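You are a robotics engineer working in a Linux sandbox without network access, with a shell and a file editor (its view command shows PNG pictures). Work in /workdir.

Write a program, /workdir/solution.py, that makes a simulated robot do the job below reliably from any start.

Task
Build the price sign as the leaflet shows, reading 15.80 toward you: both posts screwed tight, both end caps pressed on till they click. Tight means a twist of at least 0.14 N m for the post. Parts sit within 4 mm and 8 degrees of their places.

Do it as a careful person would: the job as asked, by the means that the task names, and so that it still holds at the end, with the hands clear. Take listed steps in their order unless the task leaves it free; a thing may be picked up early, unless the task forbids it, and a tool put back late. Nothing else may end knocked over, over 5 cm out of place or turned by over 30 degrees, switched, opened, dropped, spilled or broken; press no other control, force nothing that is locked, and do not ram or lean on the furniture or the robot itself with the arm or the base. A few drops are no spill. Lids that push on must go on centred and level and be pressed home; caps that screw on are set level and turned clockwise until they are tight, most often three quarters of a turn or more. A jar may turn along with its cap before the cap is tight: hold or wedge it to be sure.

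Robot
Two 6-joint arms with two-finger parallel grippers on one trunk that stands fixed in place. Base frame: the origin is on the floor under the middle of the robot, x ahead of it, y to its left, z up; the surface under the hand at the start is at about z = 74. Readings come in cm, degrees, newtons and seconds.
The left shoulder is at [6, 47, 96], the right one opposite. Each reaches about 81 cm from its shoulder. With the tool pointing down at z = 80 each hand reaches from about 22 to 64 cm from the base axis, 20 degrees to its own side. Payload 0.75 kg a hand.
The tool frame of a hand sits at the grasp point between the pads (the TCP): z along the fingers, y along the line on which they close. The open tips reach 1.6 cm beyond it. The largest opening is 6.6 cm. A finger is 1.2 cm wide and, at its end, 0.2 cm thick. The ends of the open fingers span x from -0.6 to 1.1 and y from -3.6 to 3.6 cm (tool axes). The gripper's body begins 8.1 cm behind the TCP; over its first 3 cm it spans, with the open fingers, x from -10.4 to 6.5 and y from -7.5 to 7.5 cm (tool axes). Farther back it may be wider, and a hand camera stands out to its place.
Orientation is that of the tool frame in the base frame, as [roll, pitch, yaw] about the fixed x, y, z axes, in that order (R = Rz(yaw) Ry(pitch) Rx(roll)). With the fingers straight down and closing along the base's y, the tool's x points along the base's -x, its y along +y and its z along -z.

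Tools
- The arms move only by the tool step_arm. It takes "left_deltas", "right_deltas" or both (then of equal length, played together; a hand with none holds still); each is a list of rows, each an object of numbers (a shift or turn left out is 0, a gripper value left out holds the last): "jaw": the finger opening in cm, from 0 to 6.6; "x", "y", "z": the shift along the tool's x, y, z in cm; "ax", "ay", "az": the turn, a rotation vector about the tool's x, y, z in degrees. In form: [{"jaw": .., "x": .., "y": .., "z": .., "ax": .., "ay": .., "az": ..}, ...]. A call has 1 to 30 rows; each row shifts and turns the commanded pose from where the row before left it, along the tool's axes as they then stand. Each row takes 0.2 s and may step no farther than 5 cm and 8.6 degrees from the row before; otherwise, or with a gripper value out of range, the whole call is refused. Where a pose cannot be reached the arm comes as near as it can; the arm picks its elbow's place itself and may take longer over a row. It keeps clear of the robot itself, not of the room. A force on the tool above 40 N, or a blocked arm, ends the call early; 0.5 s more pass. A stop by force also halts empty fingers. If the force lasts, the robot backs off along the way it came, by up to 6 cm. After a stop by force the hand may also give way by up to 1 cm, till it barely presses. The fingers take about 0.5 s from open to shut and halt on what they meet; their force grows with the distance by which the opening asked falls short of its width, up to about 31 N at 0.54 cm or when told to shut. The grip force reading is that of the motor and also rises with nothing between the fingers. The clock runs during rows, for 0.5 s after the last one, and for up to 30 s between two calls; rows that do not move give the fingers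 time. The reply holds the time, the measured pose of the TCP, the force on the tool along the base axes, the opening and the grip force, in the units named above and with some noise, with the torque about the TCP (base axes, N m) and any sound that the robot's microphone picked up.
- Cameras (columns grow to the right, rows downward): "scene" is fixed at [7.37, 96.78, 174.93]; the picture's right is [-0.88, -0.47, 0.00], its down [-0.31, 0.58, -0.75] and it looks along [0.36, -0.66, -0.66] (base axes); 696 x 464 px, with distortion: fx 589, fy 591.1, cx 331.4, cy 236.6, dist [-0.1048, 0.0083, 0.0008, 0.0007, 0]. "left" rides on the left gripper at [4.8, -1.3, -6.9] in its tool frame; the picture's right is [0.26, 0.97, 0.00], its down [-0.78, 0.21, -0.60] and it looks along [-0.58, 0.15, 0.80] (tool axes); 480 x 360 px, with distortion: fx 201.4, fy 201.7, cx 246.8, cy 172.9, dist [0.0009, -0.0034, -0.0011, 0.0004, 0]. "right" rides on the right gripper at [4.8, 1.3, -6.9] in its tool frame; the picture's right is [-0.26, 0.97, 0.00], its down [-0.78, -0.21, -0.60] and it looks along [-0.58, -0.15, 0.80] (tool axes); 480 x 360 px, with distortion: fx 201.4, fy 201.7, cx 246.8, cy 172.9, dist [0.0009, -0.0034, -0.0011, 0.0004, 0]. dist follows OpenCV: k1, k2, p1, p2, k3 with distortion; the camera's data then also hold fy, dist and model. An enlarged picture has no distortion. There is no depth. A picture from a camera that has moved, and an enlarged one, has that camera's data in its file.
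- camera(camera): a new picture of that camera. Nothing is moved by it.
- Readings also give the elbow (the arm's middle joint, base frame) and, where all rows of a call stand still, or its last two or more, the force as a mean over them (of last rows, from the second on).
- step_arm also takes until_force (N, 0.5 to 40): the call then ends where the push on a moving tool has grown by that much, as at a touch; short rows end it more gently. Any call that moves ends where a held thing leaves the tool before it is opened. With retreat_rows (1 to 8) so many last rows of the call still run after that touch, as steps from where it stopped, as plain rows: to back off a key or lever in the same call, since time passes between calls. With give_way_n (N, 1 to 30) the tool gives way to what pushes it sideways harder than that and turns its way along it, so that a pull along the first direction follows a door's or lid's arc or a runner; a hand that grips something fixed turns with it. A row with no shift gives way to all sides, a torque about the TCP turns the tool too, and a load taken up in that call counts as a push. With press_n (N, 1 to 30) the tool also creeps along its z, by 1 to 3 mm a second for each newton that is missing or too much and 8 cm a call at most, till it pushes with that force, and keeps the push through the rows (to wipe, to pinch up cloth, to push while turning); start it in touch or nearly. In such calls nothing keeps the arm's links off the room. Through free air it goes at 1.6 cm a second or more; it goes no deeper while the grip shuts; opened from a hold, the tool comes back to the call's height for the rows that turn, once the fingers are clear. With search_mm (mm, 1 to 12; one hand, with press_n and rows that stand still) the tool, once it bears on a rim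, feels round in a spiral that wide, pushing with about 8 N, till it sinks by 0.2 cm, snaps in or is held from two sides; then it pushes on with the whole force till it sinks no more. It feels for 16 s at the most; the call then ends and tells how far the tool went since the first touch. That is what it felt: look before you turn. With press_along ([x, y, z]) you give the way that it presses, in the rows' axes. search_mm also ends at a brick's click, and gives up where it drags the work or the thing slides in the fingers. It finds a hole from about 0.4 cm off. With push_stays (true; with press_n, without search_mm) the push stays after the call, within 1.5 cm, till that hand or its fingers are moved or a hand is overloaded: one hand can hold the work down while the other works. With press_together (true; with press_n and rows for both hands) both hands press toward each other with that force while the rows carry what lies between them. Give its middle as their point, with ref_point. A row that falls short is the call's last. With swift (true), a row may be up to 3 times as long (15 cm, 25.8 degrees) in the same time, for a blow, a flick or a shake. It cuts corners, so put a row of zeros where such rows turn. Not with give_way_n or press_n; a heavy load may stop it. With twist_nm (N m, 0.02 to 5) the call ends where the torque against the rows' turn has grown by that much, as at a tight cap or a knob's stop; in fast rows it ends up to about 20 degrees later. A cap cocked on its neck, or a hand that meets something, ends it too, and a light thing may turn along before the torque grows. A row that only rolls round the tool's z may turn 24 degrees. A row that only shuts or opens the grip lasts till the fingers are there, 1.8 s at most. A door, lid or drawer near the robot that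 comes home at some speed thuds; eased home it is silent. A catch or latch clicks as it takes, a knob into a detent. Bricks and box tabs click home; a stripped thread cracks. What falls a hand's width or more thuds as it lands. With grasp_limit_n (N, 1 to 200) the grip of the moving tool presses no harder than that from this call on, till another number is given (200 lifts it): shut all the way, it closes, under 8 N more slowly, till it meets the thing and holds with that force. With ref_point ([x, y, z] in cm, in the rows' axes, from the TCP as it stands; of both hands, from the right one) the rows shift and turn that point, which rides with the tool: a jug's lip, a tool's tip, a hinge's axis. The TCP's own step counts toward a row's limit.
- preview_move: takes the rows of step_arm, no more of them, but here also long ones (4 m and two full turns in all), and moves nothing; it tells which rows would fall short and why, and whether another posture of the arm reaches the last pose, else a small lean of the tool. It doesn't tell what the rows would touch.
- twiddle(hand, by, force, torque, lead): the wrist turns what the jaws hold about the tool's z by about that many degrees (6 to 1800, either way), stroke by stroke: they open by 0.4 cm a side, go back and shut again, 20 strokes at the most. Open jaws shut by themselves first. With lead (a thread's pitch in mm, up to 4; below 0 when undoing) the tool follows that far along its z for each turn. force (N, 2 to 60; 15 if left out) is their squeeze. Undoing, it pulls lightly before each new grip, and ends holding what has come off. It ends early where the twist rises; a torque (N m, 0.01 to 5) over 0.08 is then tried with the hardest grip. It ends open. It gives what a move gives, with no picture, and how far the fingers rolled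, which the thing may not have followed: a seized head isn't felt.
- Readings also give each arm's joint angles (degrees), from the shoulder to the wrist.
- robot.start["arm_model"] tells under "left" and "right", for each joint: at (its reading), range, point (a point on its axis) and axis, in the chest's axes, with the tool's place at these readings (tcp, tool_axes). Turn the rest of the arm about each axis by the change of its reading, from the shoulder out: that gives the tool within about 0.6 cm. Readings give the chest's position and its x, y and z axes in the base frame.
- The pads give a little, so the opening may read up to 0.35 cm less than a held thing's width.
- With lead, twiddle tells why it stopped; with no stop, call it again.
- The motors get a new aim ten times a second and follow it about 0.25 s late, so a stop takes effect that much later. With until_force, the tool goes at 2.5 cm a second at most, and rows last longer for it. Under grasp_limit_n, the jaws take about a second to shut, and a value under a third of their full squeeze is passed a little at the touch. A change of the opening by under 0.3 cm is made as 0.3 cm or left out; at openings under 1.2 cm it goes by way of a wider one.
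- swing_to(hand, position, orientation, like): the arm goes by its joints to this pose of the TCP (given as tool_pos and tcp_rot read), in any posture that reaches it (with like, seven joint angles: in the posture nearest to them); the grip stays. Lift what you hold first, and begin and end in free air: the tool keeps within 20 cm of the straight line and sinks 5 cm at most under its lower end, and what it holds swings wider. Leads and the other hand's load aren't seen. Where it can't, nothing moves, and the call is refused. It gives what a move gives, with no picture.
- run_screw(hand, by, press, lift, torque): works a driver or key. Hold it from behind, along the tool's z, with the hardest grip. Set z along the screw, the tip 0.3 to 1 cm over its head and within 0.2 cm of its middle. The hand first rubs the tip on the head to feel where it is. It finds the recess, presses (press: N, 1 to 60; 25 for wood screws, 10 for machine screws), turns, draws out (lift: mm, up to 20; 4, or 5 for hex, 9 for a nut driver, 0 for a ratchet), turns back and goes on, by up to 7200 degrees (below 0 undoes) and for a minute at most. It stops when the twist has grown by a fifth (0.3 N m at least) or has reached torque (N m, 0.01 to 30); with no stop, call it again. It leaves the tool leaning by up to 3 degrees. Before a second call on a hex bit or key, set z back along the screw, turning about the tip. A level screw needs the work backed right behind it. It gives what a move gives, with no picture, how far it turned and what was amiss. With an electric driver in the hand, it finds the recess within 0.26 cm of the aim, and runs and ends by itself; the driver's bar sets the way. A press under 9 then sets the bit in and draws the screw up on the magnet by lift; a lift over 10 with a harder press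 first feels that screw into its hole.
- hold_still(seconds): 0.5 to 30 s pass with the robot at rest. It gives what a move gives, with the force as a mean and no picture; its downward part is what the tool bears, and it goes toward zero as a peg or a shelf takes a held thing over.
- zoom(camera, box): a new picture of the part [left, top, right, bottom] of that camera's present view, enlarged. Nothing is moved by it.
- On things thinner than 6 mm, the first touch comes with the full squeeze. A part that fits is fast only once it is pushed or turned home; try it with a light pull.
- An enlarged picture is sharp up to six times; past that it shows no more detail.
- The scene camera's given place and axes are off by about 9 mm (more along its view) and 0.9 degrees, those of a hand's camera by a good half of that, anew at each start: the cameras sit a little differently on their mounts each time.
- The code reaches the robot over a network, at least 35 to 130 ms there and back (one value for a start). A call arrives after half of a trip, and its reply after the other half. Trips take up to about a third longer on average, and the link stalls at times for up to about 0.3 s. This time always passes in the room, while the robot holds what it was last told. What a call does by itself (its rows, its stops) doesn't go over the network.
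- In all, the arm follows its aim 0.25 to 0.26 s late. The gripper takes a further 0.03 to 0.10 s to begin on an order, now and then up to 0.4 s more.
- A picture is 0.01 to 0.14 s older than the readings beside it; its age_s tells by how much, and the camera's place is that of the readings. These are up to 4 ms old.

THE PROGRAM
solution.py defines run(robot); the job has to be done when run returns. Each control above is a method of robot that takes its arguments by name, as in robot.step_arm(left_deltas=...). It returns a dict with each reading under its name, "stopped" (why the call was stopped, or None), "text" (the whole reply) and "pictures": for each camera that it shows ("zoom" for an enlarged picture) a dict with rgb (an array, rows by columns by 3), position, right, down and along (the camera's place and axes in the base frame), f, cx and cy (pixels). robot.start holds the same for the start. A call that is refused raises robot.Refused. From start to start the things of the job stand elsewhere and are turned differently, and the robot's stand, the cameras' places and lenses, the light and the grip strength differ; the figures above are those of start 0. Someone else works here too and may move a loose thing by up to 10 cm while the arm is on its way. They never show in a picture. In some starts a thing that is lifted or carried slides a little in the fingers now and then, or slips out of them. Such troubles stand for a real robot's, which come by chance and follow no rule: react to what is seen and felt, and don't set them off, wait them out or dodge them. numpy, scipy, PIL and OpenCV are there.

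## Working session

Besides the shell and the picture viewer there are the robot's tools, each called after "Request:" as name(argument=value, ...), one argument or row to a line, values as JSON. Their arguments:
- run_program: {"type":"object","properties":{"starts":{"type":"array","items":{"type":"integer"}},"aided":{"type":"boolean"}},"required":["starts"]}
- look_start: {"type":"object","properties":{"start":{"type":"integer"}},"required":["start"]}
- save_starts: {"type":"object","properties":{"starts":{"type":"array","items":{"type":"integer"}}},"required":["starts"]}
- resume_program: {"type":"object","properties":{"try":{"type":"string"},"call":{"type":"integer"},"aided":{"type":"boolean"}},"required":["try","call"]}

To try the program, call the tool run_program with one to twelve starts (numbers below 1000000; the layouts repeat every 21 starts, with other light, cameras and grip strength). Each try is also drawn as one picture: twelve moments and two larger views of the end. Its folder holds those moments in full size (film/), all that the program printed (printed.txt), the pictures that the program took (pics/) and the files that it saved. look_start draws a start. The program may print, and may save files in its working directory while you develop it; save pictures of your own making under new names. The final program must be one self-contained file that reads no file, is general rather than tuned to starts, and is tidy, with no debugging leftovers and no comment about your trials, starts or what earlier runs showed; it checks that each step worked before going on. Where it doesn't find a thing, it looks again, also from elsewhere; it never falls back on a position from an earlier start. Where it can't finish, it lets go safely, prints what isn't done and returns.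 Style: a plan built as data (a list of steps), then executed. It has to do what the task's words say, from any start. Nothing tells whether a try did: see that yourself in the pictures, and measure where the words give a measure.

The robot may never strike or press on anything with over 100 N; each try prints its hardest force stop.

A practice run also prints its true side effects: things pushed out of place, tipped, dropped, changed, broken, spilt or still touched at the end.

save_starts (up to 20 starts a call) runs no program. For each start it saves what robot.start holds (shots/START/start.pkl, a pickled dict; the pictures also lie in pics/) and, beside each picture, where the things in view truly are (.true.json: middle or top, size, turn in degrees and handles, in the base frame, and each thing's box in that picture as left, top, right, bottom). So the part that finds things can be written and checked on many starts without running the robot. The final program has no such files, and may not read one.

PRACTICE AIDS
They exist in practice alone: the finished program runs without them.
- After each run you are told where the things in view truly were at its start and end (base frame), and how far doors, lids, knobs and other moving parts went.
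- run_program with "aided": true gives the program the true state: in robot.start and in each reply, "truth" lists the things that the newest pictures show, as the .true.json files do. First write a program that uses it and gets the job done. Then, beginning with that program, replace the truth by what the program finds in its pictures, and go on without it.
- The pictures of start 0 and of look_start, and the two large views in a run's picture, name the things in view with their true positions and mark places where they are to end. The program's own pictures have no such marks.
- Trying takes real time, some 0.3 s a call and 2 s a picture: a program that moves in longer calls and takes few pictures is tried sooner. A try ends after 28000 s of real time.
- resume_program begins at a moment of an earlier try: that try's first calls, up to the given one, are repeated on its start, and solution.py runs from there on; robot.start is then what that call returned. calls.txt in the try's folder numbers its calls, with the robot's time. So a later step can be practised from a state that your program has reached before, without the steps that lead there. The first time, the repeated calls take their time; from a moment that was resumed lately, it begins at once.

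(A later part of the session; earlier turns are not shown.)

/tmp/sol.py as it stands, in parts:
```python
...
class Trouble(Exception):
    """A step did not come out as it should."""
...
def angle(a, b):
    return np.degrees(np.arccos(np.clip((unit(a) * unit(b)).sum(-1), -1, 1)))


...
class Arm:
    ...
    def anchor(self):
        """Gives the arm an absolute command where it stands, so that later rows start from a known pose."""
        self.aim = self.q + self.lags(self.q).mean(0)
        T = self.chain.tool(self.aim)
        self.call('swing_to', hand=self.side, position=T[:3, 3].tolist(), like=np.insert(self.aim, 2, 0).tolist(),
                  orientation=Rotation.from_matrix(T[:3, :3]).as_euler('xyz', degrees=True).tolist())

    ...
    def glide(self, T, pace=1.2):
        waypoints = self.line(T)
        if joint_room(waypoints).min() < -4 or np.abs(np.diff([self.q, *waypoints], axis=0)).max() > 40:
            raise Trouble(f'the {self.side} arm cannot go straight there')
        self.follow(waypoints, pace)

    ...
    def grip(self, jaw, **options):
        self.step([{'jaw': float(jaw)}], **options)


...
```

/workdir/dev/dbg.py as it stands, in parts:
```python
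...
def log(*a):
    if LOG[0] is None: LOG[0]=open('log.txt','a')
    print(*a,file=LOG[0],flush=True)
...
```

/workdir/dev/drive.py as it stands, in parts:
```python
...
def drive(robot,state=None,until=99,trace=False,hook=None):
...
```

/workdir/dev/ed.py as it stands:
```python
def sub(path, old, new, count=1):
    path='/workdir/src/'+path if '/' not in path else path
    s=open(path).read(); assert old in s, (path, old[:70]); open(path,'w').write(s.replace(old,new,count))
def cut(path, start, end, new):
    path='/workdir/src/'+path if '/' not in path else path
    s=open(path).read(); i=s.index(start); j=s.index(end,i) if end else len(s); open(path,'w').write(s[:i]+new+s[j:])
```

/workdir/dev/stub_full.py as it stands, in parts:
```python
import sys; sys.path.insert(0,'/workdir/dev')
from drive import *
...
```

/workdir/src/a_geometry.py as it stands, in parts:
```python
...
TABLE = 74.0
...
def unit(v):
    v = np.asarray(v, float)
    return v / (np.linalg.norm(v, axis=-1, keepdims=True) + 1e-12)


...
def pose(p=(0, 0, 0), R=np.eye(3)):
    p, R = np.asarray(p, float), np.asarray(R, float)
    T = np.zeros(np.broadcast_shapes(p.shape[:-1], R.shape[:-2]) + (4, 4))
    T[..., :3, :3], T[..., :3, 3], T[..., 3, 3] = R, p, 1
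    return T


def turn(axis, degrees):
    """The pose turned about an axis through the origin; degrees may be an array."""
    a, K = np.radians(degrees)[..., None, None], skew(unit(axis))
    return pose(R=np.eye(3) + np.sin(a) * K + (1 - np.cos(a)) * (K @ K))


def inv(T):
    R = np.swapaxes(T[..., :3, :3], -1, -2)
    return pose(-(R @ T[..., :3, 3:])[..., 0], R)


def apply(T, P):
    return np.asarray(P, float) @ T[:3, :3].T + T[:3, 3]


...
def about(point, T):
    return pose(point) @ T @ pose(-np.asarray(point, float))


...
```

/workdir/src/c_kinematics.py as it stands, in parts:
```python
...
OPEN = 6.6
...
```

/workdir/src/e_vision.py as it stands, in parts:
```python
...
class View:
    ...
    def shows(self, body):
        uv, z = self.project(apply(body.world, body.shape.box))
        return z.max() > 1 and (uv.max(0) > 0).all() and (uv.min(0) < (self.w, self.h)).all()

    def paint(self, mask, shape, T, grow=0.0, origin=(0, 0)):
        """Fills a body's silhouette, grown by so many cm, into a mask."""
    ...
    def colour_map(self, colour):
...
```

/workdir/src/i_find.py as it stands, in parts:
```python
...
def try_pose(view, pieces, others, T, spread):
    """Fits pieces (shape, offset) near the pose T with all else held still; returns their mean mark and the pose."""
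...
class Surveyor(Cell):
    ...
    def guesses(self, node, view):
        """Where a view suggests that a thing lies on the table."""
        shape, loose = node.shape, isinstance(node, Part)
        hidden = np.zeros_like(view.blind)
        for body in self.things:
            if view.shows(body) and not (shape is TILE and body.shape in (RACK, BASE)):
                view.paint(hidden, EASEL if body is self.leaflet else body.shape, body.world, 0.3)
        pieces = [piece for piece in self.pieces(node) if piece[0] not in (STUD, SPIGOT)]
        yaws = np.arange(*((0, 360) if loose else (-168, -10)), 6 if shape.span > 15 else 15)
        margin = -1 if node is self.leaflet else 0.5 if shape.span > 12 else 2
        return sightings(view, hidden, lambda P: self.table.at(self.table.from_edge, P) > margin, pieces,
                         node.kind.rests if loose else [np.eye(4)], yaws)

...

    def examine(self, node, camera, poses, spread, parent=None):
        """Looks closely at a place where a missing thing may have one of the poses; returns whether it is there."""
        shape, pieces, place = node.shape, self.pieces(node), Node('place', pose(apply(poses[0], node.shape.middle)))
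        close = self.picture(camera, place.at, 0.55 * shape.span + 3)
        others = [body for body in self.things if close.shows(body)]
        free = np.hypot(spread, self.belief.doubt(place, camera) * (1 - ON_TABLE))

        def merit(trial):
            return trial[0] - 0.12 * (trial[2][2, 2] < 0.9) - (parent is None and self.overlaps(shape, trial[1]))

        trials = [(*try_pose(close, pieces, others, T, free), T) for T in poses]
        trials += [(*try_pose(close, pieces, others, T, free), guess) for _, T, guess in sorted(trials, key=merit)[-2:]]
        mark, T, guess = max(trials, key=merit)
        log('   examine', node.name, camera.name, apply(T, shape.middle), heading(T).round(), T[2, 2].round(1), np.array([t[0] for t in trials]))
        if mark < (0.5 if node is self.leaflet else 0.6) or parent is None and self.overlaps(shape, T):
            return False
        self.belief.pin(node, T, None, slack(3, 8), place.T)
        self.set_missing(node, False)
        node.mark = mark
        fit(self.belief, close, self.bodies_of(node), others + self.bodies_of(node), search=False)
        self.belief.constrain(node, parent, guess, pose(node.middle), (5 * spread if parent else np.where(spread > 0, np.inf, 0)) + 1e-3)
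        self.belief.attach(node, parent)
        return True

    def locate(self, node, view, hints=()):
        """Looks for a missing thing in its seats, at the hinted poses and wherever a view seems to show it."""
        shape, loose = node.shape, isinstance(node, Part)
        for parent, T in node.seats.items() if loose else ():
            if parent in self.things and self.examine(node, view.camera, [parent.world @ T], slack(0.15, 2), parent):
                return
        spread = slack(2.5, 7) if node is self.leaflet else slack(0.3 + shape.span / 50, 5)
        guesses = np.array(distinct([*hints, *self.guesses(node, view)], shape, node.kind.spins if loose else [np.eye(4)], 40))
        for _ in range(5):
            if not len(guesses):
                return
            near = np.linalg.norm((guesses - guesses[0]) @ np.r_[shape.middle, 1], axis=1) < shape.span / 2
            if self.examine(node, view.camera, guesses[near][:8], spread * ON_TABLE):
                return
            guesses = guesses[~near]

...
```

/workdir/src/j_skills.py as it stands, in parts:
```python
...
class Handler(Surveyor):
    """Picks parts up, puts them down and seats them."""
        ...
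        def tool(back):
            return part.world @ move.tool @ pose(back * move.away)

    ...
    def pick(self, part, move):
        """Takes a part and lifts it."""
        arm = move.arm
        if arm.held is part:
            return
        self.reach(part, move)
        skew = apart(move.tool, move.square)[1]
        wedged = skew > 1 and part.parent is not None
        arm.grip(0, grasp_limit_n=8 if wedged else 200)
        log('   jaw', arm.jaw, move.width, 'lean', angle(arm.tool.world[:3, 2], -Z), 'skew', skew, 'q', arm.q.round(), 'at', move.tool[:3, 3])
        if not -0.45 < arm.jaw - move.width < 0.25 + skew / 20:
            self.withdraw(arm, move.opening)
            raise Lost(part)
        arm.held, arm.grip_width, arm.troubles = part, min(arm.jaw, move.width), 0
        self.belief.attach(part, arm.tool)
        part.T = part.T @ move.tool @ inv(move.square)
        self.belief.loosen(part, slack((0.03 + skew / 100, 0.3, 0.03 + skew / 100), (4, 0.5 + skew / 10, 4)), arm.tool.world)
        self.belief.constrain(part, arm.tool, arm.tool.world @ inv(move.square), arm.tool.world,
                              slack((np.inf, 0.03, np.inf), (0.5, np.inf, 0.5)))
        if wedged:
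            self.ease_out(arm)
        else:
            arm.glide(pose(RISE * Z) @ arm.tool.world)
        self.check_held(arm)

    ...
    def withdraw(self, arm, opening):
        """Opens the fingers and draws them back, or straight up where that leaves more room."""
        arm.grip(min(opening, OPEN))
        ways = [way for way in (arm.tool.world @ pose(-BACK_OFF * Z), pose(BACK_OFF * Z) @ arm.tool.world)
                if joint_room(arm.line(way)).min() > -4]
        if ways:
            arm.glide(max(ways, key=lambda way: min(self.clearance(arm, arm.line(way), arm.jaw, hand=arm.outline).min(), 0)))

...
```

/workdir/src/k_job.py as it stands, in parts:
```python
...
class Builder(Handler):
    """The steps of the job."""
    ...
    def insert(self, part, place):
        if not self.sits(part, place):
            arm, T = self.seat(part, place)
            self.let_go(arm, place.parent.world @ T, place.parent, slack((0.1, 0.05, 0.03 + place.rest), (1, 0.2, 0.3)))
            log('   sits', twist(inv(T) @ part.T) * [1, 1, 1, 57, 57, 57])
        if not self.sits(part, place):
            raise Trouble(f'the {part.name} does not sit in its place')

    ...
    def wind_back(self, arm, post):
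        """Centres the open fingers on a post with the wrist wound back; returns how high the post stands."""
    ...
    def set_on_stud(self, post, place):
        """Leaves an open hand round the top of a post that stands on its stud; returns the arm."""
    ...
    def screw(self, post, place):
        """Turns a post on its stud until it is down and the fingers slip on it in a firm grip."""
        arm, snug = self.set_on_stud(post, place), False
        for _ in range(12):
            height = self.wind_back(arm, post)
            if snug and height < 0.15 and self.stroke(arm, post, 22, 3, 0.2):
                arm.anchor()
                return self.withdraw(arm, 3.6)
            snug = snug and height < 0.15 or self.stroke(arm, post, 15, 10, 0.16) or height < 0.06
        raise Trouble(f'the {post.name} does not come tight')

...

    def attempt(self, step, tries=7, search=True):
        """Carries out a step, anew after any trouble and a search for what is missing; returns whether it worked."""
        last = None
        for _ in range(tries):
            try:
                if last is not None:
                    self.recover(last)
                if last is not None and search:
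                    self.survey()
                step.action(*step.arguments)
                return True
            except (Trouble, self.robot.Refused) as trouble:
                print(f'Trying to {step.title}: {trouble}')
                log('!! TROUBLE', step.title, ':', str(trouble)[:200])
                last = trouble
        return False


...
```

```bash
cd /workdir; cat > /tmp/e.py <<'E'
import sys; sys.path.insert(0,'/workdir/dev')
from ed import *
sub('src/i_find.py',"""        hidden = np.zeros_like(view.blind)
        for body in self.things:
            if view.shows(body) and not (shape is TILE and body.shape in (RACK, BASE)):
                view.paint(hidden, EASEL if body is self.leaflet else body.shape, body.world, 0.3)
""","""        hidden = np.zeros_like(view.blind)
        for body in self.things:
            if view.shows(body) and not (shape is TILE and body is self.rack):
                covered = view.paint(np.zeros_like(hidden), EASEL if body is self.leaflet else body.shape, body.world, 0.3)
                hidden |= covered * (view.colour_map('black') > 0.3) if body is self.base and node.carried else covered
""")
sub('src/i_find.py',"""    def examine(self, node, camera, poses, spread, parent=None):
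""","""    def propped(self, shape, T):
        \"\"\"The pose T of a lying part, raised and tipped as the base beneath it demands.\"\"\"
        across = np.cross(Z, T[:3, :3] @ shape.length)
        if across @ across < 0.5 or self.base in self.missing:
            return T
        level = np.degrees(np.arcsin(T[2, :3] @ shape.length))
        poses = about(apply(T, shape.middle), turn(unit(across), level + np.arange(-30, 31.0))) @ T
        P = shape.skin @ poses[:, :3, :3].transpose(0, 2, 1) + poses[:, None, :3, 3]
        on_base = (np.abs(apply(inv(self.base.world), P)[..., :2]) < BASE.high[:2] - 0.1).all(2)
        lifts = (TABLE + BASE_TOP * on_base - P[..., 2]).max(1)
        return pose(lifts.min() * Z) @ poses[lifts.argmin()]

    def examine(self, node, camera, poses, spread, parent=None):
""")
sub('src/i_find.py',"""        trials = [(*try_pose(close, pieces, others, T, free), T) for T in poses]
        trials += [(*try_pose(close, pieces, others, T, free), guess) for _, T, guess in sorted(trials, key=merit)[-2:]]
""","""        def trial_from(T, guess):
            if node.carried and parent is None:
                T = guess = self.propped(shape, pose((apply(T, shape.middle) - apply(guess, shape.middle)) * (1, 1, 0)) @ guess)
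            return *try_pose(close, pieces, others, T, free), guess

        trials = [trial_from(T, T) for T in poses]
        trials += [trial_from(T, guess) for _, T, guess in sorted(trials, key=merit)[-2:]]
""")
E
sed -n 1,60p src/d_belief.py; grep -n "def constrain" -A16 src/d_belief.py; grep -n "def paint" -A22 src/e_vision.py; grep -n "^def about" -A5 src/a_geometry.py; grep -n "^def turn" -A8 src/a_geometry.py;  grep -n "^def apply" -A4 src/a_geometry.py; grep -n "^def aligning" -A6 src/a_geometry.py
```

```text
from c_kinematics import *
# ---------------------------------------------------------------- what is believed of the world

class Node:
    """A pose, in the base frame or on another node, with or without a shape."""

    def __init__(self, name, T=np.eye(4), shape=None, parent=None):
        self.name, self.T, self.shape, self.parent, self.slot = name, T, shape, parent, None
        self.mark = 0.0  # how well it agreed with the picture in which it was found
        self.doubted = np.zeros(3)  # where its ends were last missed

    @property
    def world(self):
        return self.T if self.parent is None else self.parent.world @ self.T

    @property
    def at(self):
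        return self.world[:3, 3]

    @property
    def middle(self):
        return apply(self.world, self.shape.middle)

    def rides_on(self, other):
        return self is other or self.parent is not None and self.parent.rides_on(other)

    def own_rates(self):
        return adjoint(self.world)

    def shift(self, step):
        self.T = self.T @ untwist(step)


class Linkage(Node):
    """The end of an arm: its joint readings, corrected for each joint's offset and its sag under load."""

    def __init__(self, chain, parent):
        super().__init__('linkage', parent=parent)
        self.chain, self.errors, self.q = chain, np.zeros(12), np.zeros(6)

    def error_at(self, q):
        return self.errors[:6] + self.errors[6:] * self.chain.loads(q)

    def read(self, q):
        self.q = q
        self.T = pose(-self.chain.shoulder) @ self.chain.tool(q + self.error_at(q))

    def own_rates(self):
        screws = adjoint(self.parent.world @ pose(-self.chain.shoulder)) @ self.chain.screws(self.q)
        return np.c_[screws, screws * self.chain.loads(self.q)]

    def shift(self, step):
        self.errors = self.errors + step
        self.read(self.q)


class Belief:
    """The joint covariance of the nodes' errors."""

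    def __init__(self):
109:    def constrain(self, node, other, T, axes, spread):
110-        """Takes in that a node has the pose T, to within spread along the given axes, against another node."""
111-        used = np.isfinite(spread)
112-        A = adjoint(inv(axes) @ node.world)
113-        H, miss = (A @ self.relative(node, other))[used], (A @ twist(inv(node.world) @ T))[used]
114-        gain = self.cov @ H.T @ np.linalg.inv(H @ self.cov @ H.T + np.diag(spread[used] ** 2))
115-        self.correct(gain @ miss)
116-        self.cov = self.cov - gain @ H @ self.cov
117-
118-    def correct(self, step):
119-        for node in self.nodes:
120-            if np.abs(step[node.slot]).max() > 1e-7:
121-                node.shift(step[node.slot])
122-
123-    def save(self):
124-        return self.cov.copy(), [(node, dict(vars(node))) for node in self.nodes]
125-
75:    def paint(self, mask, shape, T, grow=0.0, origin=(0, 0)):
76-        """Fills a body's silhouette, grown by so many cm, into a mask."""
77-        for hull in shape.hulls:
78-            uv, z = self.project(apply(T, hull))
79-            if z.max() > 0.3:
80-                outline = cv2.convexHull(((uv - origin).clip(-2e4, 2e4) * 8).astype(np.int32))
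81-                cv2.fillConvexPoly(mask, outline, 255, cv2.LINE_8, 3)
82-                if grow:
83-                    cv2.polylines(mask, [outline], True, 255, int(2 * grow * self.f / max(z.mean(), 6)) + 2, cv2.LINE_8, 3)
84-        return mask
85-
86-    def colour_map(self, colour):
87-        if colour == 'printed':
88-            grey = self.colours.min(2)
89-            paper = cv2.morphologyEx(grey, cv2.MORPH_CLOSE, np.ones((int(self.f / 45) | 1,) * 2))
90-            ink = soft(1 - grey / (paper + 0.01), 0.07, 0.14) * soft(paper, 0.5, 0.7)
91-            return cv2.morphologyEx(ink, cv2.MORPH_CLOSE, cv2.getStructuringElement(cv2.MORPH_ELLIPSE, (int(self.f / 13) | 1,) * 2))
92-        m = likeness(colour, self.colours)
93-        return m * (1 - soft(self.colours.mean(2), 0.6, 0.95)) if colour == 'metal' else m
94-
95-
96-class Edges:
97-    """The points of a body's edges that a view should show, about gap pixels apart."""
98:def about(point, T):
99-    return pose(point) @ T @ pose(-np.asarray(point, float))
100-
101-
102-def slack(cm=0, degrees=0):
103-    """How far a pose may be off, along and about its own axes."""
44:def turn(axis, degrees):
45-    """The pose turned about an axis through the origin; degrees may be an array."""
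46-    a, K = np.radians(degrees)[..., None, None], skew(unit(axis))
47-    return pose(R=np.eye(3) + np.sin(a) * K + (1 - np.cos(a)) * (K @ K))
48-
49-
50-def inv(T):
51-    R = np.swapaxes(T[..., :3, :3], -1, -2)
52-    return pose(-(R @ T[..., :3, 3:])[..., 0], R)
55:def apply(T, P):
56-    return np.asarray(P, float) @ T[:3, :3].T + T[:3, 3]
57-
58-
59-def twist(T):
92:def aligning(a, b):
93-    """The least turn that takes direction a to direction b."""
94-    axis = np.cross(a, b)
95-    return turn(axis if np.linalg.norm(axis) > 1e-9 else np.cross(a, (0.6, 0.48, 0.64)), angle(a, b))
96-
97-
98-def about(point, T):
```

```bash
cd /workdir; cat > /tmp/e.py <<'E'
import sys; sys.path.insert(0,'/workdir/dev')
from ed import *
sub('src/d_belief.py',"""        self.doubted = np.zeros(3)  # where its ends were last missed
""","""        self.doubted = np.zeros(3)  # where its ends were last missed
        self.carried = False  # once it has been carried, it may have fallen onto the base
""")
sub('src/j_skills.py',"""        arm.held, arm.grip_width, arm.troubles = part, min(arm.jaw, move.width), 0
""","""        arm.held, arm.grip_width, arm.troubles, part.carried = part, min(arm.jaw, move.width), 0, True
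""")
sub('src/i_find.py',"""            if view.shows(body) and not (shape is TILE and body.shape in (RACK, BASE)):
                view.paint(hidden, EASEL if body is self.leaflet else body.shape, body.world, 0.3)
""","""            if view.shows(body) and not (shape is TILE and body is self.rack):
                covered = view.paint(np.zeros_like(hidden), EASEL if body is self.leaflet else body.shape, body.world, 0.3)
                hidden |= covered * (view.colour_map('black') > 0.3) if body is self.base and node.carried else covered
""")
sub('src/i_find.py',"""    def examine(self, node, camera, poses, spread, parent=None):
""","""    def propped(self, node, T):
        \"\"\"The pose T of a lying part that may have fallen, raised and tipped as the base beneath it demands.\"\"\"
        shape, length = node.shape, T[:3, :3] @ node.shape.length
        if not node.carried or self.base in self.missing or abs(length[2]) > 0.7:
            return T
        poses = about(apply(T, shape.middle), turn(np.cross(Z, length), 90 - angle(length, Z) + np.arange(-30, 31))) @ T
        P = shape.skin @ poses[:, :3, :3].transpose(0, 2, 1) + poses[:, None, :3, 3]
        on_base = (np.abs(apply(inv(self.base.world), P)[..., :2]) < BASE.high[:2] - 0.3).all(2)
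        lifts = (TABLE + BASE_TOP * on_base - P[..., 2]).max(1)
        return pose(lifts.min() * Z) @ poses[lifts.argmin()] if on_base.any() or abs(length[2]) > 0.02 else T

    def examine(self, node, camera, poses, spread, parent=None):
""")
sub('src/i_find.py',"""            if self.examine(node, view.camera, guesses[near][:8], spread * ON_TABLE):
""","""            if self.examine(node, view.camera, [self.propped(node, T) for T in guesses[near][:8]], spread * ON_TABLE):
""")
sub('src/k_job.py',"""        arm, snug = self.set_on_stud(post, place), False
        for _ in range(12):
            height = self.wind_back(arm, post)
            if snug and height < 0.15 and self.stroke(arm, post, 22, 3, 0.2):
                arm.anchor()
                return self.withdraw(arm, 3.6)
            snug = snug and height < 0.15 or self.stroke(arm, post, 15, 10, 0.16) or height < 0.06
""","""        arm, snug, squeezes = self.set_on_stud(post, place), False, itertools.count(25, 3)
        for _ in range(14):
            height = self.wind_back(arm, post)
            if snug and height < 0.15 and self.stroke(arm, post, next(squeezes), 4, 0.21):
                arm.anchor()
                return self.withdraw(arm, 3.6)
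            snug = snug and height < 0.15 or self.stroke(arm, post, 15, 10, 0.16) or height < 0.06
""")
sub('src/k_job.py',"def attempt(self, step, tries=7, search=True):","def attempt(self, step, tries=10, search=True):")
E
python3 /tmp/e.py
cat > solution.py <<'E'
import sys; sys.path.insert(0,'/workdir/dev')
from drive import *
import zlib
def run(robot):
    rng=np.random.default_rng(zlib.crc32(robot.start['pictures']['scene']['rgb'].tobytes()))
    old=Builder.stroke
    def stroke(self,arm,post,squeeze,count,resisted):
        return old(self,arm,post,200 if squeeze>20 else squeeze,count,resisted)
    Builder.stroke=stroke
    ob=Handler.bring_over; dropped=[]; victim=['left post','right post'][rng.integers(2)]
    def bring_over(self,arm,goal,height):
        above=ob(self,arm,goal,height)
        if arm.held.name==victim and height>1.5 and not dropped:
            dropped.append(1); a=rng.uniform(0,6.3)
            arm.glide(pose((0.7*np.cos(a),0.7*np.sin(a),0))@arm.tool.world)
            arm.grip(OPEN); log('!! TEST DROP',victim)
            raise Trouble('test drop')
        return above
    Handler.bring_over=bring_over
    drive(robot,until=26)
E
cat dev/summ.sh
```

```text
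#!/bin/bash
# summary of a run's logs
for d in /workdir/runs/$1_start*; do echo "== ${d##*/} $(grep '## end' $d/log.txt)"; grep -E "^!!|heard|stopped in|blocked" $d/log.txt | grep -v "held thing left\|snap" | sed -e "s/(the reading.*//" | cut -c1-${2:-150} | uniq -c | head -${3:-14}; done
```

Request:
run_program(
  starts=[315,317,319,321,323,325,327,346],
  aided=true,
)

```text
start 315: the program ran to its end; ended at 1017 s after 717 calls; force stops 0; side effects: none; picture: runs/050_start315/film.png
truly, at the start (base frame, cm): sign frame middle [49.7, -29.2, 79.5], turned -86.0 degrees; figure one tile middle [51.5, 26.9, 77.6], turned -90.0 degrees; figure five tile middle [58.5, 37.7, 77.6], turned -90.0 degrees; point tile middle [51.5, 32.3, 77.6], turned -90.0 degrees; figure eight tile middle [51.5, 43.1, 77.6], turned -90.0 degrees; figure zero tile middle [58.5, 43.1, 77.6], turned -90.0 degrees; top rail middle [57.0, -29.0, 75.4], turned -96.0 degrees; offer card middle [64.0, -25.0, 78.1], turned -90.0 degrees; post middle [44.1, 11.6, 75.2], turned -101.0 degrees; post middle [69.8, -22.9, 75.2], turned -74.0 degrees; end cap middle [38.6, 8.8, 75.1], turned -174.0 degrees; end cap middle [40.0, -13.2, 75.1], turned 108.0 degrees; sign base middle [60.0, 5.0, 75.2], turned -90.0 degrees; figure nine tile middle [58.5, 26.9, 77.6], turned -90.0 degrees; figure three tile middle [51.5, 37.7, 77.6], turned -90.0 degrees; figure six tile middle [58.5, 32.3, 77.6], turned -90.0 degrees
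truly, at the end (base frame, cm): sign frame middle [41.1, -43.3, 79.5], turned -65.0 degrees; figure one tile middle [51.5, 26.9, 77.6], turned -90.0 degrees; figure five tile middle [58.5, 37.7, 77.6], turned -90.0 degrees; point tile middle [51.5, 32.3, 77.6], turned -90.0 degrees; figure eight tile middle [51.5, 43.1, 77.6], turned -90.0 degrees; figure zero tile middle [58.5, 43.1, 77.6], turned -90.0 degrees; top rail middle [57.0, -29.0, 75.4], turned -96.0 degrees; offer card middle [64.0, -25.0, 78.1], turned -90.0 degrees; post middle [36.6, 13.8, 80.2], turned 55.0 degrees; post middle [36.2, -4.2, 80.2], turned -73.0 degrees; end cap middle [29.6, 31.3, 75.1], turned 60.0 degrees; end cap middle [32.5, -54.0, 75.1], turned -92.0 degrees
Trying to lay the left post ready: the left post is not where it was
Trying to screw the left post tight: the left post is not where it was
Trying to screw the right post tight: test drop

start 317: the program ran to its end; ended at 1140 s after 874 calls; force stops 5, the hardest at 40 N; side effects: none; picture: runs/050_start317/film.png
truly, at the start (base frame, cm): sign frame middle [46.2, -29.7, 79.5], turned -92.0 degrees; figure one tile middle [56.5, 31.9, 77.6], turned -90.0 degrees; figure five tile middle [63.5, 42.7, 77.6], turned -90.0 degrees; point tile middle [56.5, 37.3, 77.6], turned -90.0 degrees; figure eight tile middle [56.5, 48.1, 77.6], turned -90.0 degrees; figure zero tile middle [63.5, 48.1, 77.6], turned -90.0 degrees; top rail middle [41.2, -7.8, 75.4], turned -16.0 degrees; offer card middle [69.0, -20.0, 78.1], turned -90.0 degrees; post middle [48.6, 22.7, 75.2], turned -95.0 degrees; post middle [51.9, 10.2, 75.2], turned -91.0 degrees; end cap middle [55.2, 19.8, 75.1], turned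 157.0 degrees; end cap middle [46.1, 9.2, 75.1], turned -51.0 degrees; figure nine tile middle [63.5, 31.9, 77.6], turned -90.0 degrees; figure three tile middle [56.5, 42.7, 77.6], turned -90.0 degrees; figure six tile middle [63.5, 37.3, 77.6], turned -90.0 degrees; sign base middle [65.0, 10.0, 75.2], turned -90.0 degrees
truly, at the end (base frame, cm): sign frame middle [44.3, -39.4, 79.5], turned 73.0 degrees; figure one tile middle [56.5, 31.9, 77.6], turned -90.0 degrees; figure five tile middle [63.5, 42.7, 77.6], turned -90.0 degrees; point tile middle [56.5, 37.3, 77.6], turned -90.0 degrees; figure eight tile middle [56.5, 48.1, 77.6], turned -90.0 degrees; figure zero tile middle [63.5, 48.1, 77.6], turned -90.0 degrees; top rail middle [55.9, -38.3, 75.4], turned 75.0 degrees; offer card middle [69.0, -20.0, 78.1], turned -90.0 degrees; post middle [37.1, 15.4, 80.2], turned 139.0 degrees; post middle [38.7, -2.6, 80.2], turned -84.0 degrees; end cap middle [36.8, 49.5, 75.1], turned -12.0 degrees; end cap middle [32.1, 33.7, 75.1], turned 180.0 degrees
Trying to screw the left post tight: test drop

start 319: the program ran to its end; ended at 815 s after 535 calls; force stops 1, the hardest at 40 N; side effects: none; picture: runs/050_start319/film.png
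truly, at the start (base frame, cm): sign frame middle [42.3, -8.5, 79.5], turned -7.0 degrees; figure one tile middle [46.5, 31.9, 77.6], turned -90.0 degrees; figure five tile middle [53.5, 42.7, 77.6], turned -90.0 degrees; point tile middle [46.5, 37.3, 77.6], turned -90.0 degrees; figure eight tile middle [46.5, 48.1, 77.6], turned -90.0 degrees; figure zero tile middle [53.5, 48.1, 77.6], turned -90.0 degrees; top rail middle [46.8, -33.3, 75.4], turned -95.0 degrees; offer card middle [59.0, -20.0, 78.1], turned -90.0 degrees; post middle [41.8, 44.4, 75.2], turned -59.0 degrees; post middle [39.7, -21.4, 75.2], turned -103.0 degrees; end cap middle [43.7, 16.9, 75.1], turned -119.0 degrees; end cap middle [33.2, 16.2, 75.1], turned -36.0 degrees; sign base middle [55.0, 10.0, 75.2], turned -90.0 degrees; figure nine tile middle [53.5, 31.9, 77.6], turned -90.0 degrees; figure six tile middle [53.5, 37.3, 77.6], turned -90.0 degrees; figure three tile middle [46.5, 42.7, 77.6], turned -90.0 degrees
truly, at the end (base frame, cm): sign frame middle [32.2, -39.6, 79.5], turned -116.0 degrees; figure one tile middle [46.5, 31.9, 77.6], turned -90.0 degrees; figure five tile middle [53.5, 42.7, 77.6], turned -90.0 degrees; point tile middle [46.5, 37.3, 77.6], turned -90.0 degrees; figure eight tile middle [46.6, 48.2, 77.6], turned -89.0 degrees; figure zero tile middle [53.5, 48.1, 77.6], turned -90.0 degrees; top rail middle [46.8, -33.3, 75.4], turned -95.0 degrees; offer card middle [59.0, -20.0, 78.1], turned -90.0 degrees; post middle [10.2, 2.3, 75.2], turned 30.0 degrees; post middle [29.3, -24.6, 78.8], turned -171.0 degrees; end cap middle [29.8, 31.6, 75.1], turned 118.0 degrees; end cap middle [27.0, 50.8, 75.1], turned -52.0 degrees
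Trying to lay the left post ready: the left arm was stopped: stopped in row 5 (left hand): the held thing left the tool; the commanded pose is now the measured one
Trying to lay the left post ready: the left arm was stopped: stopped in row 5 (left hand): the held thing left the tool; the commanded pose is now the measured one
Trying to lay the right post ready: the right arm was stopped: stopped in row 13 (right hand): the held thing left the tool; the commanded pose is now the measured one
Trying to lay the right post ready: the right arm was stopped: stopped in row 7 (right hand): the held thing left the tool; the commanded pose is now the measured one
Trying to screw the left post tight: test drop
Trying to screw the left post tight: the left post is out of reach
Trying to screw the left post tight: the left post is out of reach
Trying to screw the left post tight: the left post is out of reach
Trying to screw the left post tight: the left post is out of reach
Trying to screw the left post tight: the left post is out of reach
Trying to screw the left post tight: the left post is out of reach
Trying to screw the left post tight: the left post is out of reach
Trying to screw the left post tight: the left post is out of reach
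Trying to screw the left post tight: the left post is out of reach
GAVE UP screw the left post tight

start 321: the program ran to its end; ended at 1697 s after 1317 calls; force stops 2, the hardest at 40 N; side effects: none; picture: runs/050_start321/film.png
truly, at the start (base frame, cm): sign frame middle [36.2, -11.3, 79.5], turned -63.0 degrees; figure one tile middle [56.5, 31.9, 77.6], turned -90.0 degrees; figure five tile middle [63.5, 42.7, 77.6], turned -90.0 degrees; point tile middle [56.5, 37.3, 77.6], turned -90.0 degrees; figure eight tile middle [56.5, 48.1, 77.6], turned -90.0 degrees; figure zero tile middle [63.5, 48.1, 77.6], turned -90.0 degrees; top rail middle [54.5, -20.3, 75.4], turned -73.0 degrees; offer card middle [69.0, -20.0, 78.1], turned -90.0 degrees; post middle [41.7, 24.6, 75.2], turned -158.0 degrees; post middle [53.9, 6.7, 75.2], turned 122.0 degrees; end cap middle [49.6, 21.3, 75.1], turned -98.0 degrees; end cap middle [42.2, 9.3, 75.1], turned -180.0 degrees; figure nine tile middle [63.5, 31.9, 77.6], turned -90.0 degrees; figure three tile middle [56.5, 42.7, 77.6], turned -90.0 degrees; figure six tile middle [63.5, 37.3, 77.6], turned -90.0 degrees; sign base middle [65.0, 10.0, 75.2], turned -90.0 degrees
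truly, at the end (base frame, cm): sign frame middle [50.8, -34.3, 79.5], turned -53.0 degrees; figure one tile middle [56.5, 31.9, 77.6], turned -90.0 degrees; figure five tile middle [63.5, 42.7, 77.6], turned -90.0 degrees; point tile middle [56.5, 37.3, 77.6], turned -90.0 degrees; figure eight tile middle [56.5, 48.1, 77.6], turned -90.0 degrees; figure zero tile middle [63.5, 48.1, 77.6], turned -90.0 degrees; top rail middle [54.9, -29.6, 75.4], turned 128.0 degrees; offer card middle [69.0, -20.0, 78.1], turned -90.0 degrees; post middle [35.3, 12.4, 80.2], turned -88.0 degrees; post middle [35.8, -5.6, 80.2], turned -34.0 degrees; end cap middle [37.7, 54.4, 75.1], turned 99.0 degrees; end cap middle [43.3, -37.4, 75.1], turned -130.0 degrees; figure three tile middle [56.5, 42.7, 77.6], turned -90.0 degrees
Trying to draw the base within reach: the base is not where it was
Trying to draw the base within reach: the base is not where it was
Trying to draw the base within reach: the base could not be drawn within reach
Trying to screw the right post tight: test drop

start 323: the program ran to its end; ended at 1160 s after 855 calls; force stops 0; side effects: none; picture: runs/050_start323/film.png
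truly, at the start (base frame, cm): sign frame middle [54.6, -23.3, 79.5], turned -84.0 degrees; figure one tile middle [56.5, 31.9, 77.6], turned -90.0 degrees; figure five tile middle [63.5, 42.7, 77.6], turned -90.0 degrees; point tile middle [56.5, 37.3, 77.6], turned -90.0 degrees; figure eight tile middle [56.5, 48.1, 77.6], turned -90.0 degrees; figure zero tile middle [63.5, 48.1, 77.6], turned -90.0 degrees; top rail middle [62.6, -25.1, 75.4], turned -92.0 degrees; offer card middle [69.0, -20.0, 78.1], turned -90.0 degrees; post middle [47.2, 38.6, 75.2], turned -149.0 degrees; post middle [44.4, -11.3, 75.2], turned 47.0 degrees; end cap middle [50.2, 14.2, 75.1], turned 15.0 degrees; end cap middle [56.6, 4.3, 75.1], turned -163.0 degrees; sign base middle [65.0, 10.0, 75.2], turned -90.0 degrees; figure nine tile middle [63.5, 31.9, 77.6], turned -90.0 degrees
truly, at the end (base frame, cm): sign frame middle [47.1, -39.1, 79.5], turned -66.0 degrees; figure one tile middle [56.5, 31.9, 77.6], turned -90.0 degrees; figure five tile middle [63.5, 42.7, 77.6], turned -90.0 degrees; point tile middle [56.5, 37.3, 77.6], turned -90.0 degrees; figure eight tile middle [56.5, 48.1, 77.6], turned -90.0 degrees; figure zero tile middle [63.5, 48.1, 77.6], turned -90.0 degrees; top rail middle [62.6, -25.1, 75.4], turned -92.0 degrees; offer card middle [69.0, -20.0, 78.1], turned -90.0 degrees; post middle [35.0, 12.8, 80.2], turned 180.0 degrees; post middle [36.0, -5.2, 80.2], turned -8.0 degrees; end cap middle [29.5, 29.4, 75.1], turned 171.0 degrees; end cap middle [29.3, -19.0, 75.1], turned 170.0 degrees
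Trying to draw the base within reach: the base is not where it was
Trying to screw the right post tight: test drop

start 325: the program ran to its end; ended at 950 s after 702 calls; force stops 0; side effects: none; picture: runs/050_start325/film.png
truly, at the start (base frame, cm): sign frame middle [50.5, -24.9, 79.5], turned -88.0 degrees; figure one tile middle [51.5, 26.9, 77.6], turned -90.0 degrees; figure five tile middle [58.5, 37.7, 77.6], turned -90.0 degrees; point tile middle [51.5, 32.3, 77.6], turned -90.0 degrees; figure eight tile middle [51.5, 43.1, 77.6], turned -90.0 degrees; figure zero tile middle [58.5, 43.1, 77.6], turned -90.0 degrees; top rail middle [58.1, -25.3, 75.4], turned 100.0 degrees; offer card middle [64.0, -25.0, 78.1], turned -90.0 degrees; post middle [32.4, 17.3, 75.2], turned 114.0 degrees; post middle [38.1, -9.6, 75.2], turned 55.0 degrees; end cap middle [44.2, 8.7, 75.1], turned 26.0 degrees; end cap middle [47.3, -5.0, 75.1], turned 51.0 degrees; sign base middle [60.0, 5.0, 75.2], turned -90.0 degrees; figure nine tile middle [58.5, 26.9, 77.6], turned -90.0 degrees; figure three tile middle [51.5, 37.7, 77.6], turned -90.0 degrees; figure six tile middle [58.5, 32.3, 77.6], turned -90.0 degrees
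truly, at the end (base frame, cm): sign frame middle [49.0, -36.3, 79.5], turned 125.0 degrees; figure one tile middle [51.5, 26.9, 77.6], turned -90.0 degrees; figure five tile middle [58.5, 37.7, 77.6], turned -90.0 degrees; point tile middle [51.5, 32.3, 77.6], turned -90.0 degrees; figure eight tile middle [51.5, 43.1, 77.6], turned -90.0 degrees; figure zero tile middle [58.5, 43.1, 77.6], turned -90.0 degrees; top rail middle [58.0, -35.2, 75.4], turned 114.0 degrees; offer card middle [64.0, -25.0, 78.1], turned -90.0 degrees; post middle [35.1, 13.4, 80.2], turned -101.0 degrees; post middle [35.9, -4.5, 80.2], turned -58.0 degrees; end cap middle [34.9, 52.4, 75.1], turned -117.0 degrees; end cap middle [32.1, -32.6, 75.1], turned -107.0 degrees; figure three tile middle [51.5, 37.7, 77.6], turned -90.0 degrees
Trying to screw the left post tight: test drop

start 327: the program ran to its end; ended at 1344 s after 1042 calls; force stops 0; side effects: ps post on the floor; picture: runs/050_start327/film.png
truly, at the start (base frame, cm): sign frame middle [52.3, -22.7, 79.5], turned -90.0 degrees; figure one tile middle [56.5, 31.9, 77.6], turned -90.0 degrees; figure five tile middle [63.5, 42.7, 77.6], turned -90.0 degrees; point tile middle [56.5, 37.3, 77.6], turned -90.0 degrees; figure eight tile middle [56.5, 48.1, 77.6], turned -90.0 degrees; figure zero tile middle [63.5, 48.1, 77.6], turned -90.0 degrees; top rail middle [60.9, -20.8, 75.4], turned -76.0 degrees; offer card middle [69.0, -20.0, 78.1], turned -90.0 degrees; post middle [55.5, 11.1, 75.2], turned -113.0 degrees; post middle [41.0, -1.1, 75.2], turned -127.0 degrees; end cap middle [38.9, 34.3, 75.1], turned -50.0 degrees; end cap middle [47.3, -21.9, 75.1], turned -80.0 degrees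; sign base middle [65.0, 10.0, 75.2], turned -90.0 degrees; figure nine tile middle [63.5, 31.9, 77.6], turned -90.0 degrees
truly, at the end (base frame, cm): sign frame middle [48.7, -40.4, 79.5], turned -38.0 degrees; figure one tile middle [56.5, 31.9, 77.6], turned -90.0 degrees; figure five tile middle [63.5, 42.7, 77.6], turned -90.0 degrees; point tile middle [56.5, 37.3, 77.6], turned -90.0 degrees; figure eight tile middle [56.5, 48.1, 77.6], turned -90.0 degrees; figure zero tile middle [63.5, 48.1, 77.6], turned -90.0 degrees; top rail middle [51.9, -31.3, 75.4], turned 152.0 degrees; offer card middle [69.0, -20.0, 78.1], turned -90.0 degrees; post middle [35.4, 14.2, 80.2], turned 78.0 degrees; post middle [20.9, -52.8, 1.3], turned 117.0 degrees; end cap middle [38.9, 34.3, 75.1], turned -50.0 degrees; end cap middle [47.3, -21.9, 75.1], turned -80.0 degrees
Trying to screw the right post tight: test drop
Trying to screw the right post tight: not found: right post
Trying to screw the right post tight: not found: right post
Trying to screw the right post tight: not found: right post
Trying to screw the right post tight: not found: right post
Trying to screw the right post tight: not found: right post
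Trying to screw the right post tight: not found: right post
Trying to screw the right post tight: not found: right post
Trying to screw the right post tight: not found: right post
Trying to screw the right post tight: not found: right post
GAVE UP screw the right post tight

start 346: the program ran to its end; ended at 1035 s after 764 calls; force stops 0; side effects: none; picture: runs/050_start346/film.png
truly, at the start (base frame, cm): sign frame middle [50.5, -24.9, 79.5], turned -88.0 degrees; figure one tile middle [51.5, 26.9, 77.6], turned -90.0 degrees; figure five tile middle [58.5, 37.7, 77.6], turned -90.0 degrees; point tile middle [51.5, 32.3, 77.6], turned -90.0 degrees; figure eight tile middle [51.5, 43.1, 77.6], turned -90.0 degrees; figure zero tile middle [58.5, 43.1, 77.6], turned -90.0 degrees; top rail middle [58.1, -25.3, 75.4], turned 100.0 degrees; offer card middle [64.0, -25.0, 78.1], turned -90.0 degrees; post middle [32.4, 17.3, 75.2], turned 114.0 degrees; post middle [38.1, -9.6, 75.2], turned 55.0 degrees; end cap middle [44.2, 8.7, 75.1], turned 26.0 degrees; end cap middle [47.3, -5.0, 75.1], turned 51.0 degrees; figure nine tile middle [58.5, 26.9, 77.6], turned -90.0 degrees; sign base middle [60.0, 5.0, 75.2], turned -90.0 degrees; figure three tile middle [51.5, 37.7, 77.6], turned -90.0 degrees; figure six tile middle [58.5, 32.3, 77.6], turned -90.0 degrees
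truly, at the end (base frame, cm): sign frame middle [49.0, -37.9, 79.5], turned -75.0 degrees; figure one tile middle [51.5, 26.9, 77.6], turned -90.0 degrees; figure five tile middle [58.5, 37.7, 77.6], turned -90.0 degrees; point tile middle [51.5, 32.3, 77.6], turned -90.0 degrees; figure eight tile middle [51.5, 43.1, 77.6], turned -90.0 degrees; figure zero tile middle [58.5, 43.1, 77.6], turned -90.0 degrees; top rail middle [27.6, -48.4, 75.4], turned 84.0 degrees; offer card middle [64.0, -25.0, 78.1], turned -90.0 degrees; post middle [35.2, 12.5, 80.2], turned -7.0 degrees; post middle [35.7, -5.5, 80.2], turned -82.0 degrees; end cap middle [35.2, 33.5, 75.1], turned -166.0 degrees; end cap middle [38.3, -52.5, 75.1], turned 177.0 degrees
Trying to screw the left post tight: test drop
```

```bash
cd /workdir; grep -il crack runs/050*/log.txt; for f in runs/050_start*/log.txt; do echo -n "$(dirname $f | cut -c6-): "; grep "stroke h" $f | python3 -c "
import sys,re,ast
L=[(float(l.split()[2]),ast.literal_eval(l[l.index('['):l.index(']')+1])) for l in sys.stdin if len(l.split())>3]
free=[t for h,ts in L if h>0.2 for t in ts]; short=[ts for h,ts in L if len(ts)<=4]
import numpy as np
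print('free %.3f'%(np.mean(free) if free else 0), 'n',len(L), short[:6])"; done 2>&1 | cut -c1-200; for s in 315 317 321 323 325 346; do echo == $s; grep -A40 "TEST DROP" runs/050_start$s/log.txt | grep "examine\|TROUBLE\|jaw" | head -7 | cut -c1-130; done
```

```text
050_start315: free 0.053 n 12 [[0.39, 0.33], [0.37, 0.24]]
050_start317: free 0.050 n 13 [[0.17, 0.31, 0.27], [0.2, 0.31, 0.29]]
050_start319: free 0.000 n 0 []
050_start321: free 0.059 n 16 [[0.2, 0.17, 0.22, 0.2], [0.25, 0.22], [0.21, 0.12, 0.18, 0.2], [0.15, 0.2, 0.15, 0.18], [0.21, 0.26, 0.15, 0.26], [0.25, 0.23]]
050_start323: free 0.037 n 12 [[0.3, 0.4], [0.32, 0.22]]
050_start325: free 0.054 n 13 [[0.3, 0.46], [0.35, 0.34]]
050_start327: free 0.038 n 7 [[0.13, 0.18, 0.25], [0.35, 0.34]]
050_start346: free 0.055 n 12 [[0.27, 0.35], [0.31, 0.33]]
== 315
!! TROUBLE screw the right post tight : test drop
   examine right post scene [36.07 -4.76 80.17] -91.0 1.0 [0.01 0.01]
   examine right post scene [ 49.89 -30.47  75.25] -149.0 0.0 [0.72 0.67 0.77 0.71 0.98 0.75 0.66 0.87 0.98 0.99]
   examine right post right [36.08 -4.76 80.16] -91.0 1.0 [0. 0.]
   examine right post right [ 49.85 -30.01  75.25] -159.0 0.0 [0.8  0.67 0.69 0.8  0.69 0.8  0.64 0.79 0.8 ]
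   jaw 2.42 2.5 lean 14.678492474992776 skew 0.0 q [21. 53. 66.  1. 76.  7.] at [0.84 0.   5.94]
   jaw 2.39 2.5 lean 0.01245339251178313 skew 0.0 q [  32.   31.   93.    0.   56. -132.] at [0.29 0.08 7.75]
== 317
!! TROUBLE screw the left post tight : test drop
   examine left post scene [36.36 15.18 80.11] -85.0 1.0 [0. 0.]
   examine left post scene [27.67  9.82 75.26] -18.0 0.0 [0.84 0.76 0.68 0.85 0.77 0.47 0.54 0.33 0.91 0.91]
   examine left post left [35.88 15.07 80.03] -84.0 1.0 [0.3  0.31]
   examine left post left [27.78 10.12 75.83] 165.0 -0.2 [0.94 0.83 0.72 0.65 0.88 0.71 0.73 0.96 0.94 0.96]
   jaw 2.4 2.5 lean 4.692583134566184 skew 0.0 q [ 60.  33. 102.  -5.  40.  48.] at [0.9  0.   3.78]
   jaw 2.4 2.5 lean 44.798939508968004 skew 0.0 q [  9.  40. 106. -50.  59. 142.] at [0.88 0.   4.66]
== 321
!! TROUBLE screw the right post tight : test drop
   examine right post scene [35.78 -5.58 80.22] -89.0 1.0 [0.05 0.06]
   examine right post scene [61.37 14.93 75.25] -30.0 -0.0 [0.99 0.99 0.73 0.75 0.61 0.61 0.73 0.7  0.99 0.99]
   examine right post left [35.76 -5.6  80.21] -89.0 1.0 [0. 0.]
   examine right post left [60.88 14.51 75.23] -124.0 -0.0 [0.7  0.6  0.7  0.6  0.55 0.63 0.22 0.63 0.71 0.71]
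   examine right post left [35.75 -5.6  80.21] -89.0 1.0 [0. 0.]
   examine right post left [61.31 15.02 75.22] -121.0 -0.0 [0.99 0.55 0.98 0.53 0.63 0.75 0.76 0.42 0.99 0.99]
== 323
!! TROUBLE screw the right post tight : test drop
   examine right post scene [35.31 -5.2  80.2 ] -86.0 1.0 [0.07 0.07]
   examine right post scene [ 57.43 -21.91  75.25] 49.0 0.0 [0.78 0.89 0.79 0.9  0.75 0.42 0.65 0.59 0.89 0.89]
   examine right post right [35.26 -5.21 80.2 ] -86.0 1.0 [0. 0.]
   examine right post right [ 57.36 -21.95  75.29] -118.0 -0.0 [0.55 0.51 0.47 0.61 0.57 0.52 0.5  0.58 0.9  0.58]
   jaw 2.41 2.5 lean 44.65719149486609 skew 7.790718050265495e-15 q [  16.   49.   85.   68.   35. -109.] at [ 0.88 -0.    4.66]
   jaw 2.41 2.5 lean 0.20695657077241614 skew 0.0 q [ -8.   2. 142.  -1.  36.  -1.] at [0.15 0.26 7.75]
== 325
!! TROUBLE screw the left post tight : test drop
   jaw 2.4 2.5 lean 0.17819879077783315 skew 0.0 q [ -10.   21.  111.    5.   48. -129.] at [-0.15 -0.26  7.75]
== 346
!! TROUBLE screw the left post tight : test drop
   examine left post scene [35.62 12.15 80.14] -89.0 1.0 [0.02 0.01]
   examine left post scene [44.76 33.19 75.25] 152.0 -0.0 [0.79 0.57 0.45 0.5  0.8  0.48 0.55 0.36 0.79 0.77]
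   examine left post left [35.58 12.16 80.17] -89.0 1.0 [0. 0.]
   examine left post left [45.08 32.9  75.27] -50.0 0.0 [0.96 0.76 0.74 0.96 0.73 0.65 0.73 0.77 0.96 0.96]
   jaw 2.39 2.5 lean 44.932409524159205 skew 0.0 q [  10.   30.  132.  131.   32. -162.] at [0.88 0.   4.66]
   jaw 2.39 2.5 lean 0.2677353477949336 skew 0.0 q [-14.   9. 130.  -2.  41.  -6.] at [0.08 0.29 7.75]
```

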